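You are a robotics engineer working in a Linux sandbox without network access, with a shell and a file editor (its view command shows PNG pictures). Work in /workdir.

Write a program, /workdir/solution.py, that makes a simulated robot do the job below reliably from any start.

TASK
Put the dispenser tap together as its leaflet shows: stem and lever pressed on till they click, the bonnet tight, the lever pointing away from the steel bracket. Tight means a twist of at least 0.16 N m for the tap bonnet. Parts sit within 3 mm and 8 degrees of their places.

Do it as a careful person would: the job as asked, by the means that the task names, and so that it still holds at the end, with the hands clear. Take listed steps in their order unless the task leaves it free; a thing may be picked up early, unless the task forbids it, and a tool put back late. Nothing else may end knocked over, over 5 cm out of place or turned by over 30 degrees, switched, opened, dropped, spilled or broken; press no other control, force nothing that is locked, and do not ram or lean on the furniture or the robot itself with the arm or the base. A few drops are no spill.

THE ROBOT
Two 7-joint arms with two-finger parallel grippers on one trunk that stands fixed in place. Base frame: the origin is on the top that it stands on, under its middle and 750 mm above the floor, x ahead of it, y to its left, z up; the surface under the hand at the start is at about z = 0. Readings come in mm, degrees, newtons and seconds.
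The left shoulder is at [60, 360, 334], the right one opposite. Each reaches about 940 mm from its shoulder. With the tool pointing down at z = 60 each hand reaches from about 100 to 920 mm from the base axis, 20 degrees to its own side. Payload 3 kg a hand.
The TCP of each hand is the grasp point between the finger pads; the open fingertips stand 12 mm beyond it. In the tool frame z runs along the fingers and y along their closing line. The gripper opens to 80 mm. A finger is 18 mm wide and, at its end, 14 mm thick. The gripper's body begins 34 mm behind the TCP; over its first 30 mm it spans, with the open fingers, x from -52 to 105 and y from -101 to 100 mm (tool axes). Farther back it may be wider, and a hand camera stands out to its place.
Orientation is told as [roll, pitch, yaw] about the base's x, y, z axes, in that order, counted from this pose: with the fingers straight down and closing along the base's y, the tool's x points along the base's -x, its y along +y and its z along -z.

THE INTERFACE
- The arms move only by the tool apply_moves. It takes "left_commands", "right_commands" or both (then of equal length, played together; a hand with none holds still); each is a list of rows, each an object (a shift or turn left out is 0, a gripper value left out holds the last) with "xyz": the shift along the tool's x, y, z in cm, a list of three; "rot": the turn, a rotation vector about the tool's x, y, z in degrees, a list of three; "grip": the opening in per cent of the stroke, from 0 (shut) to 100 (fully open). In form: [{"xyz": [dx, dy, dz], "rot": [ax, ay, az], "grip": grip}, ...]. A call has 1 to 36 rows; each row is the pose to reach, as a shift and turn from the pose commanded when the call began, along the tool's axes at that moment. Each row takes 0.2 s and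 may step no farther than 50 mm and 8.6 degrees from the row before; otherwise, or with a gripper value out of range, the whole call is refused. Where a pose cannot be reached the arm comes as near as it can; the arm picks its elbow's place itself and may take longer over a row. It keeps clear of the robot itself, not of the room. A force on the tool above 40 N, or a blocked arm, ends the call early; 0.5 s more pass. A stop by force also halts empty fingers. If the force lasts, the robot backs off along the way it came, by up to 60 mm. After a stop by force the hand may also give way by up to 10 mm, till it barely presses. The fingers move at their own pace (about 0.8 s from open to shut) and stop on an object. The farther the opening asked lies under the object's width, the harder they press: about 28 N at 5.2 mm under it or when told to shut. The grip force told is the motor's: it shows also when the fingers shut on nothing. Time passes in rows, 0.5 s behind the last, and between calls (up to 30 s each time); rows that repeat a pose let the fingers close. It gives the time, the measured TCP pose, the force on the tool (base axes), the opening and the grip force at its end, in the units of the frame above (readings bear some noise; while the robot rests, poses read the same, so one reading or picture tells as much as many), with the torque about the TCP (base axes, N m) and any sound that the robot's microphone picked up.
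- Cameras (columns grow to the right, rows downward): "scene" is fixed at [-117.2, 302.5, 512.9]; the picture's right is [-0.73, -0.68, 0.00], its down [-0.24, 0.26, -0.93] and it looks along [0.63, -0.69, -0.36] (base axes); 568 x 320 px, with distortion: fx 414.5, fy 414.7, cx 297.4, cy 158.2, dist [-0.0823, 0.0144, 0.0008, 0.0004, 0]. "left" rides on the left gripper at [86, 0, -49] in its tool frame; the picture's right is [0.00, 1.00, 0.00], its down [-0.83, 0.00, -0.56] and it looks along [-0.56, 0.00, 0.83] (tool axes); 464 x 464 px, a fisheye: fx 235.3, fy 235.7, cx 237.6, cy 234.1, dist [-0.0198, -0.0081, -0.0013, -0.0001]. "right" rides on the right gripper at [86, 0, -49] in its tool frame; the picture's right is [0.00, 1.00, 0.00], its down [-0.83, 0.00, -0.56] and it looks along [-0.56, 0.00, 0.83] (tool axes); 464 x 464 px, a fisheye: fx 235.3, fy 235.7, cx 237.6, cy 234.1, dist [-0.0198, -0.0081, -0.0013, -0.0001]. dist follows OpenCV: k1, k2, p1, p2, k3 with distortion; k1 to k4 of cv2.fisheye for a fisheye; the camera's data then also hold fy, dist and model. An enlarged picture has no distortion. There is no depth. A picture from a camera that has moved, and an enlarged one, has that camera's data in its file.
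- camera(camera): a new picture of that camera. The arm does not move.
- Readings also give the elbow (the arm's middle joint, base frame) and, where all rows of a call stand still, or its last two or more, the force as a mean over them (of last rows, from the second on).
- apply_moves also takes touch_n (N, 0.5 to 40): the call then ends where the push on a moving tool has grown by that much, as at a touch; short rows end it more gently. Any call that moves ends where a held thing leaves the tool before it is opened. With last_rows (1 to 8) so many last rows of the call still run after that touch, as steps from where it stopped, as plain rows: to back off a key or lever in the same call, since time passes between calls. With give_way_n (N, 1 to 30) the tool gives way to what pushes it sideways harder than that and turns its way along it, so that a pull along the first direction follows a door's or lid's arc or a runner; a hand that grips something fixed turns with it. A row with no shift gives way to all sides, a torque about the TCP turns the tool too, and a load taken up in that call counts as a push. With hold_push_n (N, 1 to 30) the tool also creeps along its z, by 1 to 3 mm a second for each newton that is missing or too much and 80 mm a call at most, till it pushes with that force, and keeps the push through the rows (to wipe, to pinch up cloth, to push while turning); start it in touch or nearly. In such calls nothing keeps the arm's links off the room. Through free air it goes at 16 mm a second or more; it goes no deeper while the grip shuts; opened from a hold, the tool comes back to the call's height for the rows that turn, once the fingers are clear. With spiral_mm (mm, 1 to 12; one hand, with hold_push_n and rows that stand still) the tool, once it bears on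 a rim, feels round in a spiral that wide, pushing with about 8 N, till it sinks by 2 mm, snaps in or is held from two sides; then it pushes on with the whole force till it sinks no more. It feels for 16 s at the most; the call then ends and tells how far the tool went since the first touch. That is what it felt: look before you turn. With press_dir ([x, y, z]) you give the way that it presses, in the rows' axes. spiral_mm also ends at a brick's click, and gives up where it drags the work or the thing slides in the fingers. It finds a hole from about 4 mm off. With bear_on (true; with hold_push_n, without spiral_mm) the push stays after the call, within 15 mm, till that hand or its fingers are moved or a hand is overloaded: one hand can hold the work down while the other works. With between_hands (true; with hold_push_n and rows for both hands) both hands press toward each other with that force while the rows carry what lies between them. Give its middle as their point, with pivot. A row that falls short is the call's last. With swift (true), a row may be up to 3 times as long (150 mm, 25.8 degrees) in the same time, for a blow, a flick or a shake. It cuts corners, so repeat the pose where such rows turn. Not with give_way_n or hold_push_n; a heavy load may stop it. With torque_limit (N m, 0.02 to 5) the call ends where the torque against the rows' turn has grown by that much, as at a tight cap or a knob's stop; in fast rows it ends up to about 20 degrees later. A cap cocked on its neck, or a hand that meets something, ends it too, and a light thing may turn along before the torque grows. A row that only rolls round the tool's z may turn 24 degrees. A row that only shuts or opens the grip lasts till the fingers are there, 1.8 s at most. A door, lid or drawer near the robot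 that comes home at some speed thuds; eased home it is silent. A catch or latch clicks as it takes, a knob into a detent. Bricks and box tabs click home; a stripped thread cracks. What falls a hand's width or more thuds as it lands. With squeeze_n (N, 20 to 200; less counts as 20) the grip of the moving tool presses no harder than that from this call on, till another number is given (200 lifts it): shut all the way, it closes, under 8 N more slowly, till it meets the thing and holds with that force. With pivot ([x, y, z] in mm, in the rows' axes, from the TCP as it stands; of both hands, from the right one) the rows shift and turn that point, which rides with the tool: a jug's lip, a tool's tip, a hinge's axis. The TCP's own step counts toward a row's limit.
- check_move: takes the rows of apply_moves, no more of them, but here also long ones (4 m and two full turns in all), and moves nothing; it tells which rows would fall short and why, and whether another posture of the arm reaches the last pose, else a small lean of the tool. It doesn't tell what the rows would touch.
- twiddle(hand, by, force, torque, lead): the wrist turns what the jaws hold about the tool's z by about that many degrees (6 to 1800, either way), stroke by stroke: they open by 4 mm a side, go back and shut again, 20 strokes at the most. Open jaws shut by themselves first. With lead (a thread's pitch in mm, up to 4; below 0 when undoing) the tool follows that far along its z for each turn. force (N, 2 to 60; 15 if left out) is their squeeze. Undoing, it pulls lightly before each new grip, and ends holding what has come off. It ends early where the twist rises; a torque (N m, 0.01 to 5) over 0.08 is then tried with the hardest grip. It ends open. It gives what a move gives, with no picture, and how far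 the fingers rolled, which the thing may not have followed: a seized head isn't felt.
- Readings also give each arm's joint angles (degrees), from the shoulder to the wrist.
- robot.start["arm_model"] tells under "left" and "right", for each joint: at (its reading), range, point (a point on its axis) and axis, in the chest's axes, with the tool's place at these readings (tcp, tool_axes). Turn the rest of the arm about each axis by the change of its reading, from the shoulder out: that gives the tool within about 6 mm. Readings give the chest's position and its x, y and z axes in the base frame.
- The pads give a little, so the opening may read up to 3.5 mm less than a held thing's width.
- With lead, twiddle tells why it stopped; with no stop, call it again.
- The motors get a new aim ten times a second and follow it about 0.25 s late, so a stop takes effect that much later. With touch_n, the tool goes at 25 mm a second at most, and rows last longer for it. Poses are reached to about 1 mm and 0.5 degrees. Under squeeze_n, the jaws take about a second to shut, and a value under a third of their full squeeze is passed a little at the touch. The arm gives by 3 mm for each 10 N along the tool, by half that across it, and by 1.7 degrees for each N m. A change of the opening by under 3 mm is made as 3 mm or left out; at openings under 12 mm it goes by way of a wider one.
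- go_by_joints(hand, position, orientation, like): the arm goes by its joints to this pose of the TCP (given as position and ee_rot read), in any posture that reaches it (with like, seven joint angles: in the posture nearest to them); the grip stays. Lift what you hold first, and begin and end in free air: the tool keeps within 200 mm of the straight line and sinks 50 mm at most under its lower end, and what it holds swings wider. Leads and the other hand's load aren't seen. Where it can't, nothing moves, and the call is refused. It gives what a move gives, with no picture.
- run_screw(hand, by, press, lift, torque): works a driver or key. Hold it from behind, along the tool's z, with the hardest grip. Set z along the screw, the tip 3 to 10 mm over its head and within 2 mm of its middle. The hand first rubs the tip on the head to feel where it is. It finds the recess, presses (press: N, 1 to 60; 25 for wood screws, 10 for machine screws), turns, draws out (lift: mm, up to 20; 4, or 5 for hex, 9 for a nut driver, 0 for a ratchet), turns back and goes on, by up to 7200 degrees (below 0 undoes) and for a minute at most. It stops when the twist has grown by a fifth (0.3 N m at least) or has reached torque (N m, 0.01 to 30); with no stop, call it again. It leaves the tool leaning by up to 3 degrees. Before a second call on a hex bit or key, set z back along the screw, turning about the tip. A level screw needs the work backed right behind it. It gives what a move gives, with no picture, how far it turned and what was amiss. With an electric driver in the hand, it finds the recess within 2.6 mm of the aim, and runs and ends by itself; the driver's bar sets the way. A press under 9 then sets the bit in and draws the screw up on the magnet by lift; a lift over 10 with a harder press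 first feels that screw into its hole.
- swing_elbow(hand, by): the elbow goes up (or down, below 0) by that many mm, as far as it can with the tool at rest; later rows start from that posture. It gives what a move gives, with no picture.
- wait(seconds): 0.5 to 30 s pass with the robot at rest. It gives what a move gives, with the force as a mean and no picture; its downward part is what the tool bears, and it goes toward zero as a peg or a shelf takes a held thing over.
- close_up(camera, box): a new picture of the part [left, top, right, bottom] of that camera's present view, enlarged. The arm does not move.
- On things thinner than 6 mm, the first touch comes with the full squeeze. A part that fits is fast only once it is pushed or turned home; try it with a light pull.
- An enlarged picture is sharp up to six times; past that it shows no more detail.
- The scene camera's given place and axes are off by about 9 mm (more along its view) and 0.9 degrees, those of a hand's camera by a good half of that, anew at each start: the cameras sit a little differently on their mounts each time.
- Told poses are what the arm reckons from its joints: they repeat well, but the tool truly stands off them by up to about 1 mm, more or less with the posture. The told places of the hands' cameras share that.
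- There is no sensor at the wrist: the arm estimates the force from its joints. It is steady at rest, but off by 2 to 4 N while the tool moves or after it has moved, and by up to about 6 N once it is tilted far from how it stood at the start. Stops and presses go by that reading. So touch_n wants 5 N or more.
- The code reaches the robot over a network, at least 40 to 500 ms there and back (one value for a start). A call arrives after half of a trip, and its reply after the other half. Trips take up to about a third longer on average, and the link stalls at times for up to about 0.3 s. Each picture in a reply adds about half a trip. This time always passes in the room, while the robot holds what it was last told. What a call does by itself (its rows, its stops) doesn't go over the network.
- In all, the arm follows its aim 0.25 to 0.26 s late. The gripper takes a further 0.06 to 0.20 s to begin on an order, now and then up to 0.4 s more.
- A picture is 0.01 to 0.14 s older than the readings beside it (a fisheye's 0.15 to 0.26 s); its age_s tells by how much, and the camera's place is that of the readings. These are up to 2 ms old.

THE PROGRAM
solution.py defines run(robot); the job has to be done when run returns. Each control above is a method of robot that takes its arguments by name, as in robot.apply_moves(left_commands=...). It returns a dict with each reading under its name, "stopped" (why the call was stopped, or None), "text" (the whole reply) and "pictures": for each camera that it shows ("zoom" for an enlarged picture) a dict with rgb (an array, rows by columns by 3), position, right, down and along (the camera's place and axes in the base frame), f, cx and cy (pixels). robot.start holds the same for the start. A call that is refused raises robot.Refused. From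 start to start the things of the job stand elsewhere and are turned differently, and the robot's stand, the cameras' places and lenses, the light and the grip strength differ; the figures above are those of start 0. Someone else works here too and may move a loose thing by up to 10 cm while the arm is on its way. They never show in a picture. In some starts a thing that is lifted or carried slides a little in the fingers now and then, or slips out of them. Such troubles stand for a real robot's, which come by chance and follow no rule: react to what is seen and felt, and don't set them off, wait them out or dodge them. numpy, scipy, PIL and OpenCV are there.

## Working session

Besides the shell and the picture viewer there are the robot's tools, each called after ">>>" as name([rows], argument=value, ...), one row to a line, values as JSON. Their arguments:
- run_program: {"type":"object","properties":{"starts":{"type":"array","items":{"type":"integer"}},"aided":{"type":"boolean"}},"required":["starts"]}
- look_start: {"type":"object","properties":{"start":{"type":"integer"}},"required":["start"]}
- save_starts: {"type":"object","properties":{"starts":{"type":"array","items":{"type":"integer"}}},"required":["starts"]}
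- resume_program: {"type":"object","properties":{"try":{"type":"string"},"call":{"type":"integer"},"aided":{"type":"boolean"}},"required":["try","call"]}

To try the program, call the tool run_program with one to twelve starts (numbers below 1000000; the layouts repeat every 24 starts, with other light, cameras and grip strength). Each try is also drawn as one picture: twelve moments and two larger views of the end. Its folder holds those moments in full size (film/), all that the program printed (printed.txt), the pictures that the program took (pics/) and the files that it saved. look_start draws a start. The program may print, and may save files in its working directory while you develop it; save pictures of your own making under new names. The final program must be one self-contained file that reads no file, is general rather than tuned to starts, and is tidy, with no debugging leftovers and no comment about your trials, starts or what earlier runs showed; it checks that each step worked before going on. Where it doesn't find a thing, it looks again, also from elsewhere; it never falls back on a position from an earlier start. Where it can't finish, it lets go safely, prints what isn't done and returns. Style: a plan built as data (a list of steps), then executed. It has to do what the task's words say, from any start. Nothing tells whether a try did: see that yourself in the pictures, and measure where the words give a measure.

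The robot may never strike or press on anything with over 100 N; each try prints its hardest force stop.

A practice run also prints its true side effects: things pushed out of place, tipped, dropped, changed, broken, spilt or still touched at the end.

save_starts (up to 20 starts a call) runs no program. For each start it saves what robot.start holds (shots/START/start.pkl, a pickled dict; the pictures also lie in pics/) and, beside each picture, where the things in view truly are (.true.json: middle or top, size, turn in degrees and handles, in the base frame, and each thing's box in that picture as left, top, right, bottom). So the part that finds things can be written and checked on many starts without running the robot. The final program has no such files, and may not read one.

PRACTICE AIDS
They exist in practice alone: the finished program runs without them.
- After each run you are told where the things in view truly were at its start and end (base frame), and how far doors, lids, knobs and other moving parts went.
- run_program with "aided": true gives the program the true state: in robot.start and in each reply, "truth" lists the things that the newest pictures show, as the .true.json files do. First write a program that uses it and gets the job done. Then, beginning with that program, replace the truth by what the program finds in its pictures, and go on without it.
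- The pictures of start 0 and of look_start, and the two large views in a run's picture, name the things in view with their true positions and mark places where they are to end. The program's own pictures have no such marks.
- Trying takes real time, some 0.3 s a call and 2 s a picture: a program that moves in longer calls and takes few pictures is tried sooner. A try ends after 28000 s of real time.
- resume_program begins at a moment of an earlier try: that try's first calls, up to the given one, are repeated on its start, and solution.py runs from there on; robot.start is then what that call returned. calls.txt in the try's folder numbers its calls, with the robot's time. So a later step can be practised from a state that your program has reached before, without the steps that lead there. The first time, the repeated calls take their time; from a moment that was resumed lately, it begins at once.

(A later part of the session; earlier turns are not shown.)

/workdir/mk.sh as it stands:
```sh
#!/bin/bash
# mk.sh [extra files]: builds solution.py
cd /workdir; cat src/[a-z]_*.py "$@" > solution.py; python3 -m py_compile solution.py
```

```bash
cd /workdir && cat src/a_core.py src/b_models.py src/g_arm.py src/h_eye.py
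```

```text
"""Assembles the dispenser tap: seal cup, stem, spring, bonnet, lever.

Lengths are mm, angles degrees, poses 4x4 matrices in the robot's base frame.
"""
import functools
import itertools

import cv2
import numpy as np
from scipy import ndimage
from scipy.spatial import ConvexHull
from scipy.spatial.transform import Rotation

X, Y, Z = np.eye(3)


class Failed(Exception):
    """A step did not work out."""


# ---------------------------------------------------------------- geometry

def unit(v):
    v = np.asarray(v, float)
    return v / np.maximum(np.linalg.norm(v, axis=-1, keepdims=True), 1e-12)


def turn(vector):
    return Rotation.from_rotvec(np.asarray(vector, float), degrees=True).as_matrix()


def turn_of(matrix):
    return Rotation.from_matrix(matrix).as_rotvec(degrees=True)


def pose(place=(0, 0, 0), axes=np.eye(3)):
    out = np.eye(4)
    out[:3, :3], out[:3, 3] = axes, place
    return out


def inverse(frame):
    return pose(-frame[:3, :3].T @ frame[:3, 3], frame[:3, :3].T)


def carry(frame, points):
    return np.asarray(points, float) @ frame[:3, :3].T + frame[:3, 3]


def carry_each(frames, points):
    return points @ frames[:, :3, :3].transpose(0, 2, 1) + frames[:, None, :3, 3]


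def shifted(frame, by):
    return pose(frame[:3, 3] + by, frame[:3, :3])


def nudged(frame, step):
    """The pose shifted by step[:3] and turned by step[3:] about its own origin (outer axes)."""
    return pose(frame[:3, 3] + step[:3], turn(step[3:]) @ frame[:3, :3])


def pivoted(frame, point, axes):
    """The pose turned about a point."""
    return pose(point, axes) @ shifted(frame, -np.asarray(point))


def spun(frame, degrees):
    """The pose turned about its own z."""
    return frame @ pose(axes=turn(degrees * Z))


def difference(start, goal):
    """The step by which one pose is nudged into the other."""
    return np.r_[goal[:3, 3] - start[:3, 3], turn_of(goal[:3, :3] @ start[:3, :3].T)]


def angle(a, b):
    return float(np.degrees(np.arccos(np.clip(unit(a) @ unit(b), -1, 1))))


def swing(a, b):
    """The smallest turn that takes direction a to direction b."""
    axis = np.cross(a, b)
    if np.linalg.norm(axis) < 1e-9:
        axis = np.cross(a, X if abs(unit(a)[0]) < 0.9 else Y)
    return turn(unit(axis) * angle(a, b))


def heading(yaw):
    return np.array([np.cos(np.radians(yaw)), np.sin(np.radians(yaw)), 0.0])


def yaw_of(v):
    return float(np.degrees(np.arctan2(v[1], v[0])))


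def wrap(degrees):
    return (degrees + 180) % 360 - 180


def box(xs, ys, zs):
    return np.array(list(itertools.product(xs, ys, zs)), float)


def lathe(*profile, sides=40):
    """Points of a round body about z, from (radius, height) pairs."""
    a = np.arange(sides) * 2 * np.pi / sides
    return np.vstack([np.c_[r * np.cos(a), r * np.sin(a), np.full(sides, z)] for r, z in profile])


def skin(spacing, *clouds):
    """Points spread over the faces of convex solids."""
    points = []
    for cloud in clouds:
        for a, b, c in cloud[ConvexHull(cloud).simplices]:
            count = int(3 * max(np.linalg.norm(e) for e in (b - a, c - b, a - c)) / spacing) + 1
            u, v = np.array([(i, j) for i in range(count + 1) for j in range(count + 1 - i)]).T / count
            points.append(a + np.outer(u, b - a) + np.outer(v, c - a))
    corners = np.vstack(clouds)
    points = np.vstack(points)
    return np.vstack([corners, points[np.unique((points / spacing).round(), axis=0, return_index=True)[1]]])


class Shape:
    """A union of convex solids, each given by points, with samples along its edges; the last few show only close up."""

    def __init__(self, *clouds, spacing=None, fine=0):
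        self.clouds, self.coarse = [np.asarray(c, float) for c in clouds], len(clouds) - fine
        self.points = np.vstack(self.clouds)
        hulls = [ConvexHull(c) for c in self.clouds]
        self.planes = [np.unique(h.equations.round(4) + 0.0, axis=0) for h in hulls]
        if spacing:
            self._sample_edges(hulls, spacing)

    def _sample_edges(self, hulls, spacing):
        rows = []
        for index, hull in enumerate(hulls):
            for face, neighbours in enumerate(hull.neighbors):
                for k, other in enumerate(neighbours):
                    n1, n2 = hull.equations[face, :3], hull.equations[other, :3]
                    if other < face or n1 @ n2 > 0.99999:
                        continue
                    a, b = hull.points[np.delete(hull.simplices[face], k)]
                    length = np.linalg.norm(b - a)
                    count = int(np.ceil(length / spacing))
                    rows += [[*(a + (b - a) * (i + 0.5) / count), *((b - a) / length), *n1, *n2,
                              length / count, index] for i in range(count)]
        rows = np.array(rows)
        self.at, self.along, self.n1, self.n2 = (rows[:, i:i + 3] for i in (0, 3, 6, 9))
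        self.length, self.owner = rows[:, 12], rows[:, 13]
        self.sharp = (self.n1 * self.n2).sum(1) < 0.88

    def distance(self, points):
        """A lower bound on each point's distance from the shape; below zero inside."""
        return np.min([(points @ p[:, :3].T + p[:, 3]).max(-1) for p in self.planes], axis=0)

    def hides(self, eye, points, owner=None):
        """Which of the points cannot be seen from the eye."""
        hidden = np.zeros(len(points), bool)
        for index, p in enumerate(self.planes):
            start = p[:, :3] @ eye + p[:, 3] + 0.02
            slope = (points - eye) @ p[:, :3].T
            t = -start / np.where(abs(slope) < 1e-9, 1e-9, slope)
            enter = np.where(slope < 0, t, 0).max(1)
            leave = np.where(slope >= 0, t, 1).min(1)
            cut = enter < np.minimum(leave, 1)
            hidden |= cut if owner is None else cut & (owner != index)
        return hidden

    def seen(self, view, frame):
        """Points, directions and lengths of the edges that the view should show of it at that pose."""
        eye = carry(inverse(frame), view.eye)
        front1, front2 = ((normals * (eye - self.at)).sum(1) > 0 for normals in (self.n1, self.n2))
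        large = (self.owner < self.coarse) | (view.scale(frame[:3, 3]) > 4)
        shown = np.flatnonzero(((front1 != front2) | (self.sharp & front1)) & large)
        shown = shown[~self.hides(eye, self.at[shown], self.owner[shown])]
        shown = shown[view.shows(carry(frame, self.at[shown]))]
        return self.at[shown], self.along[shown], self.length[shown]


# ---------------------------------------------------------------- the things of the job

def ring(radius, height, outward=1):
    """A hole's rim, drawn as a thin disc that stands just proud of the face around it."""
    return lathe((radius, height - 0.1 * outward), (radius, height + 0.05 * outward))


def paddle():
    a = np.radians(np.arange(0, 91, 15))
    outline = np.vstack([np.c_[34 + 5.9 * np.cos(a), s * (5 + 5.9 * np.sin(a))] for s in (1, -1)] + [(6, 7), (6, -7)])
    return np.array([(x, y, z) for x, y in outline for z in (13, 17.05)])


def along_x(points, height):
    return points[:, ::-1] + Z * height


RIM = 70.6
# The tap's frame: origin on the table under the bore, x toward the bracket's upright.
TAP = Shape(lathe((8, 37.3), (14, 43), (14, RIM)), ring(11.9, RIM), lathe((5.4, 17.6), (6.4, 37.4), sides=24),
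            box((42.1, 44.9), (-29.8, 29.8), (0, 66)), box((-24.8, 44.9), (-29.8, 29.8), (0, 2.4)),
            box((-11.7, 11.7), (-51.7, 51.7), (0, 2.39)), along_x(lathe((8, 5), (8, 42.1), sides=24), 50),
            along_x(lathe((13.9, 37), (13.9, 42.1)), 50), *[lathe((5, 2.4), (5, 3.3), sides=20) + y * Y for y in (-42, 42)],
            spacing=1.5)
TAP_BULK = (lathe((8, 17), (14, 43), (14, RIM), sides=16), box((42, 45), (-30, 30), (0, 66)),
            box((0, 42), (-8, 8), (42, 58)), box((37, 64), (-14, 14), (36, 64)), box((-25, 45), (-30, 30), (0, 2.5)),
            box((-12, 12), (-52, 52), (0, 2.5)), *[lathe((6, 0), (6, 5), sides=8) + y * Y for y in (-42, 42)])
NUT = Shape(along_x(lathe((15, 45), (15, 54), sides=16), 50), along_x(lathe((9, 54), (9, 64), sides=16), 50))
# What the body hides of a part that sits in its bore.
BORE = Shape(lathe((11.9, 37), (11.9, 65.5)))
BOARD_TOP = 14.0
PEGS = [lathe((4, BOARD_TOP), (4, 26), sides=16) + (x, y, 0) for x, y in ((51.4, -40), (32.5, -13.2), (50.8, 31.3))]
BOARD = Shape(box((-82.5, 82.5), (-60, 60), (0, BOARD_TOP)), ring(10.3, BOARD_TOP) + (-54.9, 29.9, 0),
              ring(3.7, BOARD_TOP) + (0.3, 29.9, 0), *PEGS, spacing=2.5)
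# The leaflet's frame: origin in the middle of its front foot, x toward its back.
LEAFLET = Shape(np.vstack([box([0], (-210, 210), [0]), box([96], (-210, 210), [265]), box([192], (-210, 210), [0])]), spacing=6)
LEAFLET_BULK = np.vstack([box((0, 192), (-210, 210), [0]), box((94, 98), (-210, 210), [265])])


class Grip:
    """A way to hold a part: the point held and the tool's pose in the part's frame, the width held and a cost.

    give: how far short of that pose the fingers may stay. twists: how far askew they may close.
    firm: whether it can put the part in. In a rough one the part may sit anyhow: it only takes it to a roomier place.
    """

    def __init__(self, point, tool, width, cost=0.0, give=3, twists=(0,), firm=True, rough=False):
        self.point, self.tool, self.width, self.cost = np.array(point, float), tool, width, cost
        self.give, self.twists, self.firm, self.rough = give, twists, firm and not rough, rough

    def like(self, tool):
        """The same grip as it has truly come about."""
        return Grip(self.point, tool, self.width, give=self.give, firm=self.firm, rough=self.rough)


def grip_at(point, closing, pitch, depth, width, cost, aside=0, **options):
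    """A grip on a point that lies depth beyond the TCP and aside of it, the fingers pitched about their closing line."""
    fingers = turn(pitch * closing) @ (-Z if abs(closing[2]) < 0.5 else X)
    axes = np.c_[np.cross(closing, fingers), closing, fingers]
    cost += abs(aside) / 2 + (pitch % 15 > 0)
    return Grip(point, pose(point - axes @ (aside, 0, depth), axes), width, cost, **options)


class Part:
    """A loose part. Its frame's z is its axis, pointing up when it sits in the tap.

    Heights of its origin in the tap: seat when it is home, landing where it first comes to rest, brink where it
    is about to enter, and entered once it is surely in. fall: how far above its landing it may be let go.
    rests: which way is up, in its own frame, as it lies on a table; handiest first.
    sure: the share of its edges that fits in a good sighting. sway: how far a picture may correct its slant.
    soft: how far under its width the fingers close, if they are not to shut hard.
    play: how far off the axis it may sit. coils: edges that show only close up. As they fit nearly anyhow,
    an unusual pose must then fit by far better.
    """

    def __init__(self, name, solids, marks, heights, fall, rests, grips, sure, round_=True, sway=2.0, soft=None,
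                 clicks=False, play=0.0, coils=()):
        self.name, self.fall, self.grips, self.sure, self.sway, self.play = name, fall, grips, sure, sway, play
        self.seat, self.landing, self.entered, self.brink = heights
        self.rests, self.round, self.soft, self.clicks = [unit(up) for up in rests], round_, soft, clicks
        self.shape, self.doubt = Shape(*solids, *marks, *coils, spacing=0.8, fine=len(coils)), 0.2 if coils else 0.08
        self.crisp = soft is None and not coils
        self.bulk = [cloud if len(cloud) % 40 else cloud[::2] for cloud in solids]
        self.skin = skin(2, *self.bulk)
        self.middle = (self.shape.points.min(0) + self.shape.points.max(0)) / 2
        self.top = self.shape.points[:, 2].max()
        self.radius = np.linalg.norm(self.shape.points - self.middle, axis=1).max()

    def lying(self, axes, place):
        """Its pose with those axes, its middle over the place and its lowest point level with it."""
        x, y, _ = place - axes @ self.middle
        return pose((x, y, place[2] - (self.shape.points @ axes[2]).min()), axes)

    def resting(self, up, yaws, place):
        """Its poses at the place with that side up, as far as they differ."""
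        yaws = yaws[:1] if self.round and abs(up[2]) > 0.99 else yaws
        return [self.lying(turn(yaw * Z) @ swing(up, Z), place) for yaw in yaws]

    def squeezed(self, axis, opening):
        """Its shape between the fingers, which close along that axis of its own."""
        if self.soft is None:
            return self.shape
        share = max(1 - opening / np.ptp(self.shape.points @ axis), 0)
        return Shape(*[c - share * np.outer((c - self.middle) @ axis, axis) for c in self.shape.clouds], spacing=0.8)

    def unspun(self, frame, like):
        """The same pose to this part, but turned about its axis as the other one is."""
        return pose(frame[:3, 3], swing(like[:3, 2], frame[:3, 2]) @ like[:3, :3]) if self.round else frame


def leaning(degrees):
    return turn(-degrees * Y) @ Z


PITCHES = range(-175, 181, 5)
ASKEW = (0, -10, 10, -20, 20, -30, 30, -40, 40)


def round_grips(height, depth, width, cost=0, give=5):
    return [grip_at(height * Z, Y, pitch, depth, width, cost + abs(pitch) / 10, aside, give=give)
            for pitch in PITCHES for aside in (0, -5, 5)]


def stem_grips():
    return [grip_at(height * Z, Y, pitch, 7.5, 7, cost + abs(abs(pitch) - 85) / 8, twists=ASKEW)
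            for height, cost in ((27, 0), (31, 1.5), (36, 4)) for pitch in PITCHES]


def lever_grips():
    """By the hub, where the paddle leaves the pads ten degrees of play; or end to end, to roll it right side up."""
    places = [((0, 0, 10), heading(90 + by), 17.9, abs(by) / 6, dict(give=8, twists={0, by, 2 * by, 3 * by}))
              for by in (0, -10, 10)] + [((15.5, 0, 14), X, 48.9, 5, dict(give=5, firm=False))]
    return [grip_at(np.array(point), side * closing, pitch, 6, width, cost + abs(pitch) / 10, aside, **options)
            for point, closing, width, cost, options in places
            for side in (1, -1) for pitch in PITCHES for aside in (0, -5, 5)]


CUP = Part("seal cup", [lathe((5.8, 0), (9.9, 5.8), (9.9, 20))], [ring(4.8, 20)], heights=(46, 46, 67.5, RIM), fall=20,
           rests=[Z, X, -Z], grips=round_grips(17, 7, 19.8, give=3) + round_grips(9, 7, 19.8, 2), sure=0.65, sway=1, soft=5)
STEM = Part("stem", [lathe((2.55, 0), (3.5, 1.22), (3.5, 8.8), sides=24), lathe((7.48, 8.83), (7.48, 10.9)),
                     lathe((3.5, 10.93), (3.5, 37.8), (2.55, 39.04), sides=24)], [], heights=(57.2, 58, 62, RIM), fall=0,
            rests=[leaning(98.4)], grips=stem_grips(), sure=0.52, clicks=True)
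SPRING = Part("spring", [lathe((6, 0), (6.5, 0.7), (6.5, 11.4))], [ring(5.35, 11.4), ring(5.35, 0, -1)],
              heights=(68, 68, 90, 96), fall=12, rests=[Z, X], grips=round_grips(7.5, 7, 13.6), sure=0.55, sway=0.2,
              play=1.6, coils=[lathe((6.4, z - 0.1), (6.55, z), (6.4, z + 0.1)) for z in (3, 5.7, 8.4)])
BONNET = Part("bonnet", [lathe((18, 0), (18, 13.1), (11.5, 20.8))], [ring(3.9, 20.8), ring(14.3, 0, -1)],
              heights=(63.3, 67.8, 73, 96), fall=3, rests=[Z, X, -Z], grips=round_grips(8, 5, 36), sure=0.6)
LEVER = Part("lever", [lathe((8.95, 0), (8.95, 17.1), (8, 18.1)), paddle()], [ring(4, 0, -1)], heights=(84.2, 85.3, 90, 96),
             fall=2, rests=[leaning(22), Y, -Y, -Z], grips=lever_grips(), sure=0.6, round_=False, clicks=True)
PARTS = (CUP, STEM, SPRING, BONNET, LEVER)


# ---------------------------------------------------------------- moving the arm

DOWN = np.diag([-1.0, 1, -1])


def tool_axes(roll, pitch, yaw):
    return Rotation.from_euler("xyz", [roll, pitch, yaw], degrees=True).as_matrix() @ DOWN


class Arm:
    """The right arm: its latest readings, the pose that it was last told and its moves."""

    def __init__(self, robot):
        self.robot, self.clicks = robot, 0
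        self.note(robot.start)

    def note(self, reply, aim=None):
        self.tool = pose(reply["right_position"], tool_axes(*reply["right_ee_rot"]))
        self.joints = np.array(reply["right_joint angles"])
        self.force, self.torque = np.array(reply["right_wrist_force"]), np.array(reply["right_torque"])
        self.opening, self.squeeze = reply["right_opening"], reply["right_grip_force"]
        self.stopped = reply["stopped"]
        self.clicks += any("snap" in line or "click" in line for line in reply["text"].splitlines() if "heard" in line)
        short = "out of reach" in reply["text"]
        self.aim = self.tool if aim is None or self.stopped or short else aim
        if short:
            raise Failed("the arm cannot get there")

    def play(self, tools, opening=None, **options):
        steps = [inverse(self.aim) @ tool for tool in tools]
        grip = {} if opening is None else {"grip": float(np.clip(opening / 0.8, 0, 100))}
        rows = [{"xyz": (s[:3, 3] / 10).tolist(), "rot": turn_of(s[:3, :3]).tolist(), **grip} for s in steps]
        self.note(self.robot.apply_moves(right_commands=rows, **options), tools[-1])

    def open(self, opening):
        self.play([self.aim] * 2, opening)

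    def move(self, goal, step=8.0, turn_step=5.0, **options):
        """Goes straight to the pose, step mm to a row."""
        step = max(step, np.linalg.norm(goal[:3, 3] - self.aim[:3, 3]) / 32)
        self.play(between(self.aim, goal, step, turn_step) + [goal], **options)

    def approach(self, goal, shares=(0.5, 0.8, 1)):
        """Goes gently to the pose in legs, each making up for the lag of the last; False if it meets something."""
        start = self.tool
        for share in shares:
            tool = nudged(start, share * difference(start, goal))
            for _ in range(2):
                self.move(nudged(tool, np.clip(difference(self.tool, self.aim), -1.5, 1.5)), 3, touch_n=7)
                if not self.stopped:
                    break
            else:
                return False
        return True

    def sink(self, depth, limit, step):
        """Goes down in short steps, yielding sideways, till it is that deep, pushes with that force or hears a click.

        Gives the push at the end.
        """
        free, floor, clicks = self.force, self.tool[2, 3] - depth, self.clicks
        for _ in range(int((depth + limit / 3) / step) + 2):
            push, left = self.force - free, self.tool[2, 3] - floor
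            if push[2] > limit or left < 0.3 or self.clicks > clicks:
                break
            aside = push * (1, 1, 0)
            self.move(shifted(self.aim, 0.1 * unit(aside) * max(np.linalg.norm(aside) - 2.5, 0) - Z * min(step, left + 0.3)))
            if self.stopped:
                break
        return self.force[2] - free[2]

    def relax(self):
        self.move(self.tool)

    def take_posture(self, joints, halvings=3):
        """Goes by the joints; where the robot finds no way, in shorter legs, and the shortest of them straight."""
        tool = tool_at(joints)
        orientation = Rotation.from_matrix(tool[:3, :3] @ DOWN).as_euler("xyz", degrees=True)
        try:
            self.note(self.robot.go_by_joints(hand="right", position=tool[:3, 3].tolist(),
                                              orientation=orientation.tolist(), like=joints.tolist()), tool)
        except self.robot.Refused:
            if halvings:
                for leg in ((self.joints + joints) / 2, joints):
                    self.take_posture(leg, halvings - 1)
            else:
                self.move(tool, 12)
        if self.stopped:
            raise Failed("the arm was stopped on its way")
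        if abs(link_frames(self.joints) - link_frames(joints))[:, :3, 3].max() > 90:
            raise Failed("the arm took another posture than it should")


# ---------------------------------------------------------------- the hand's camera

class Pads:
    """The edges of the finger pads that the camera sees, as a model in the tool's frame."""

    LINES = np.array([((6.73, 2.04, 11.05), (7.2, 8.54, 10.84)), ((-8.82, 1.01, -5.55), (-8.71, 7.01, -5.75)),
                      ((8.89, 9.48, -5), (8.77, 9.49, 8)), ((7.51, 8.05, -6.11), (-7.5, 8.08, -6.11)),
                      ((-8.71, 0.06, -5.5), (-8.6, 0, -1.01))])

    def seen(self, view, frame):
        runs = (self.LINES[:, 1] - self.LINES[:, 0]).repeat(10, axis=0)
        points = np.linspace(self.LINES[:, 0], self.LINES[:, 1], 10, axis=1).reshape(-1, 3) + Y * view.opening / 2
        points, runs = (np.vstack([a, a * (1, -1, 1)]) for a in (points, runs))
        shown = view.frames(carry(frame, points))
        return points[shown], unit(runs[shown]), np.linalg.norm(runs[shown], axis=1) / 9


def aimed(place, target, yaw):
    """The tool's pose that has the camera at the place, looking at the target, its picture's foot toward yaw."""
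    along = unit(np.subtract(target, place))
    right = unit(np.cross(heading(yaw), along))
    return pose(place, np.c_[right, np.cross(along, right), along]) @ inverse(MOUNT)


class Eye:
    """Takes pictures with the right hand's camera and keeps the estimate of how it is mounted."""

    def __init__(self, robot, arm):
        self.robot, self.arm, self.mount = robot, arm, MOUNT
        self.lens = View(robot.start["pictures"]["right"], np.eye(4), 80, np.eye(4))

    def view(self, picture):
        axes = np.c_[picture["right"], picture["down"], picture["along"]] @ MOUNT[:3, :3].T
        tool = pose(self.arm.tool[:3, 3], Rotation.from_matrix(axes).as_matrix())
        return View(picture, tool, self.arm.opening, self.mount)

    def wide(self):
        return self.view(self.robot.camera(camera="right")["pictures"]["right"])

    def patch(self, middle, half):
        """An enlarged picture of a square of sight lines, given by their slopes to the camera's axis."""
        corners = box(middle[0] + half * np.array([-1, 1]), middle[1] + half * np.array([-1, 1]), [1])
        u, v = self.lens.project(corners).T.reshape(2, 2, 2)
        last = len(self.lens.rgb) - 1
        left, top = np.clip([u[0].max(), v[:, 0].max()], 0, last - 24)
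        right, bottom = np.clip([u[1].min(), v[:, 1].min()], [left + 24, top + 24], last)
        reply = self.robot.close_up(camera="right", box=[int(round(a)) for a in (left, top, right, bottom)])
        return self.view(reply["pictures"]["zoom"])

    def close(self, points, border):
        """An enlarged picture of the points, with a border of so many mm."""
        points = carry(inverse(self.arm.tool @ self.mount), points)
        depth = np.maximum(points[:, 2:], 20)
        slopes = np.clip(points[:, :2] / depth, -1.3, 1.3)
        low, high = (slopes - border / depth).min(0), (slopes + border / depth).max(0)
        return self.patch((low + high) / 2, max((high - low).max() / 2, 0.17))

    def place_by_pads(self, views):
        """Finds where the camera sits from pictures of the fingers; gives the share of their edges that fits."""
        local = [View(view.picture, np.eye(4), view.opening, MOUNT) for view in views]
        sight = unit(-MOUNT[:3, 3])
        sideways = grid(9, 0.9) @ np.array([Y, np.cross(sight, Y), sight])
        found = search(Pads(), local, [pose(sight * d) for d in range(-21, 22, 2)], sideways, 0.9, 4)
        frame, support = max((fit(Pads(), local, f, springs(20, 20, 20, 0.01, 0.01, 0.01), [2, 1.2, 0.8, 0.5, 0.4])
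                              for f in found), key=lambda result: result[1])
        self.mount = inverse(frame) @ MOUNT
        return support
```

```bash
cd /workdir && ./mk.sh dbg.py && cat dbg.py | head -120 && cat tb.sh lg.sh
```

```text
# ================================================================ development overlay
import pickle, time, traceback
np.set_printoptions(suppress=True,linewidth=200,precision=1)
LOG=open('log.txt','w')
def log(*a): print(*a,file=LOG); LOG.flush()
NCALL=[0]; CROPS=[]; WK=[]
_print=print
def print(*a,file=None): _print(*a,file=LOG) if file or a[0].startswith('While') else _print(*a)
def overlay(view,pairs,label,extra=None):
    im=view.rgb.astype(np.float32); im=(255*np.clip(im/np.percentile(im,99.5),0,1)**0.7).astype(np.uint8)
    for (model,frame),col in zip(pairs,((0,255,0),(255,0,255),(255,255,0))):
        for u in view.project(carry(frame,model.seen(view,frame)[0])):
            cv2.circle(im,(int(round(u[0]*16)),int(round(u[1]*16))),10,col,-1,cv2.LINE_AA,4)
    n=len(CROPS); CROPS.append(n)
    cv2.putText(im,'%d %s'%(n,label),(4,18),0,0.6,(0,0,0),4); cv2.putText(im,'%d %s'%(n,label),(4,18),0,0.6,(255,255,0),1)
    cv2.imwrite('o%03d.jpg'%n,im[...,::-1])
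    w=WK[0].world
    pickle.dump(dict(pic={k:v for k,v in view.picture.items()},tool=view.tool,op=view.opening,camera=view.camera,frames=[f for m,f in pairs],label=label,extra=extra,
        tap=w.tap,board=w.board,fixed=[(s.shape.clouds,s.margin) for s in w.fixed],seated={p.name:h for p,h in w.seated.items()},places={p.name:f for p,f in w.places.items()},truth=dict(WK[0].robot.truth)),open('o%03d.pkl'%n,'wb'))
    return n
class Spy:
    def __init__(s,r): s.r=r; s.start=r.start if 'right' in r.start.get('pictures',{}) else {**r.wait(seconds=0.5),'pictures':r.camera(camera='right')['pictures']}; s.Refused=r.Refused; s.truth={}
    def __getattr__(s,name):
        f=getattr(s.r,name)
        def g(**k):
            try: r=f(**k)
            except s.Refused as e: log('REFUSED',name,str(e)[:300],k.get('like') and np.array(k['like'])); raise
            NCALL[0]+=1
            for t in r.get('truth',[]) or []: s.truth[t['name']]=t
            if name not in('camera','close_up','check_move'):
                o=' '.join('%s=%s'%(a[:3],b) for a,b in k.items() if a not in('right_commands','left_commands','hand','position','orientation','like'))
                x=[l for l in r['text'].split('\n') if l and not l.strip().startswith(('left','right_','chest','clock','truth','right joints allow','stopped','stops so far'))]
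                q=np.array(r['right_joint angles']); dev=' dev %.0f'%abs(q-k['like']).max() if k.get('like') else ''
                log('#%d t%.0f'%(NCALL[0],r['clock']),name[:2],len(k.get('right_commands',[])) or '',o,np.array(r['right_position']),str(q.round().astype(int).tolist()).replace(' ','') if name[0]=='g' or r['stopped'] else '','F',np.array(r['right_wrist_force']),r['right_torque'][2],'op',r['right_opening'],round(r['right_grip_force']),dev,('STOP '+r['stopped'].replace('(right hand)','')[:70]) if r['stopped'] else '',' / '.join(x)[:300])
            return r
        return g
def pz(part,f): return '%s mid %s tilt %.1f az %.0f yaw %.1f'%(part.name,carry(f,part.middle),angle(f[:3,2],Z),yaw_of(f[:3,2]),yaw_of(f[:3,0]))
_TN={'seal cup':'seal cup','stem':'valve stem','spring':'tap spring','bonnet':'tap bonnet','lever':'blue tap lever'}
def tru(part):
    t=WK[0].robot.truth.get(_TN[part.name]); return 'TRUE %s tilt %s'%(t['centre'],t.get('tilt')) if t else ''
_fh=fit_held
def fit_held(part,view,guess,grip,lifted):
    f,s=_fh(part,view,guess,grip,lifted); n=overlay(view,[(part.shape,f)],'held %.2f'%s,(part.name,guess,grip.point,grip.tool,grip.width,lifted))
    a,b=inverse(view.tool)@guess,inverse(view.tool)@f
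    log('  o%d held'%n,pz(part,f),'sup %.2f'%s,'point',carry(b,grip.point),'moved',carry(b,grip.point)-carry(a,grip.point),difference(a,b)[3:],tru(part)); return f,s
_ol=locate_closely
def locate_closely(part,view,frame,levels):
    f,s=_ol(part,view,frame,levels)
    log('  o%d look'%overlay(view,[(part.shape,f)],'look %.2f'%s,(part.name,frame)),pz(part,f),'sup %.2f'%s,tru(part))
    return f,s
_fi=fit_in_tap
def fit_in_tap(part,views,tap):
    f=_fi(part,views,tap)
    log('  o%d INTAP'%overlay(views[-1],[] if f is None else [(part.shape,f)],'in',(part.name,)),part.name,*(['None'] if f is None else [(f-tap)[:3,3]+Z*tap[2,3],'tilt %.1f yaw %.1f'%(angle(f[:3,2],Z),yaw_of(f[:3,0])),'sup %.2f'%fit(part.shape,views,f,springs(*[.01]*6),[0.5])[1]]),tru(part)); return f
_ti=Worker.tap_in
def _tap_in(self,view):
    t=self.world.tap; f=_ti(self,view); log('  tap',f[:3,3],'by',difference(t,f)[:3],'sight',unit(self.world.tap[:3,3]+70*Z-view.eye)); return f
Worker.tap_in=_tap_in
_rd=World.read
def _read(self,st):
    _rd(self,st); log('SURVEY tap',self.tap[:3,3],'board',None if self.board is None else self.board[:3,3],*['\n    '+pz(p,f)+' '+tru(p) for p,f in self.places.items()])
World.read=_read
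def pitch_of(g): return round(float(np.degrees(np.arctan2(g.tool[2,0],-g.tool[2,2]))))
_bp=Planner.best_pick
def _best(self,frame):
    t=time.time(); r=_bp(self,frame)
    if r[1] is None: log('PICK NONE',pz(self.part,frame))
    else:
        same,grip,reach=r[1]
        log('PICK',self.part.name,'cost %.0f'%r[0],'point',grip.point,'w',grip.width,'rough'*grip.rough,'pitch',pitch_of(grip),'lean %.0f'%angle(reach.goal[:3,2],-Z),'goal',reach.goal[:3,3],'open %.1f'%reach.opening,'q',reach.joints.round(),'%.0fs'%(time.time()-t))
    return r
Planner.best_pick=_best
def _wrap(name,after=None):
    f=getattr(Worker,name)
    def g(self,*a):
        r=f(self,*a); after(self,r); return r
    def h(self,*a):
        log(name.upper(),'call',NCALL[0]); return f(self,*a)
    setattr(Worker,name,g if after else h)
for _n in ('lay_down','feel_in','press','let_go'): _wrap(_n)
_wrap('twist',lambda w,r: log('TWIST %.2f'%r))
_sk=Arm.sink
def _sink(self,*a):
    r=_sk(self,*a); w=WK[0]; log('SUNK push %.1f'%r,'' if w.part is None else 'held at %s'%w.held()[:3,3]); return r
Arm.sink=_sink
def _save(w):
    W=w.world
    pickle.dump(dict(mount=w.eye.mount,tap=W.tap,board=W.board,fixed=[(s.shape.clouds,s.margin) for s in W.fixed],places={p.name:f for p,f in W.places.items()},seated={p.name:h for p,h in W.seated.items()},clicked=[p.name for p in w.clicked]),open('state%d.pkl'%NCALL[0],'wb'))
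def _load(w,path):
    d=pickle.load(open(path,'rb')); W=w.world; N={p.name:p for p in PARTS}
    w.eye.mount,W.tap,W.board=d['mount'],d['tap'],d['board']; W.fixed=[Solid(c,margin=m) for c,m in d['fixed']]
    W.places={N[k]:f for k,f in d['places'].items()}; W.seated={N[k]:h for k,h in d['seated'].items()}; w.clicked={N[k] for k in d['clicked']}
_co=carry_out
RESUME=None
def carry_out(worker,aim,action,*things):
    if not WK:
        WK.append(worker)
        if RESUME: _load(worker,RESUME[0])
    if RESUME and aim in [s[0] for s in PLAN[:RESUME[1]]]: return True
    log('STEP',aim,'call',NCALL[0],'cpu %.0f'%time.process_time()); _save(worker)
    def act(w,*t):
        try: return action(w,*t)
        except Failed as e: raise
    return _co(worker,aim,act,*things)
_run=run
def run(robot):
    try: _run(Spy(robot)); log('END call',NCALL[0],'cpu %.0f'%time.process_time())
    except Exception: log('CRASH',traceback.format_exc()); raise
#!/bin/bash
# tb.sh RUN : troubles per start
for d in /workdir/runs/$(printf %03d $1)_start*; do f=$d/log.txt
echo "== ${d##*start} picks $(grep -c '^PICK' $f) rough $(grep -c ' rough ' $f) laid $(grep -c '^LAY_DOWN' $f) sunk $(grep -c '^SUNK' $f) refused $(grep -c '^REFUSED' $f) tw $(grep '^TWIST' $f | tail -2 | cut -c6- | tr -d '\n') $(grep '^END' $f)"
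grep -h "^While\|CRASH\|thud\|passed its limit\|blocked\|changed by as much" $f | sed 's/  */ /g; s/While trying to //; s/\[[-0-9,]*\] F.*STOP//' | cut -c1-150
done
#!/bin/bash
# lg.sh RUN START [pattern-from] [lines] : log without plain moves
f=/workdir/runs/$(printf %03d $1)_start$2/log.txt
if [ -n "$3" ]; then sed -n "/$3/,\$p" $f; else cat $f; fi | grep -v "^#" | sed 's/  */ /g' | cut -c1-${5:-170} | head -${4:-200}
```

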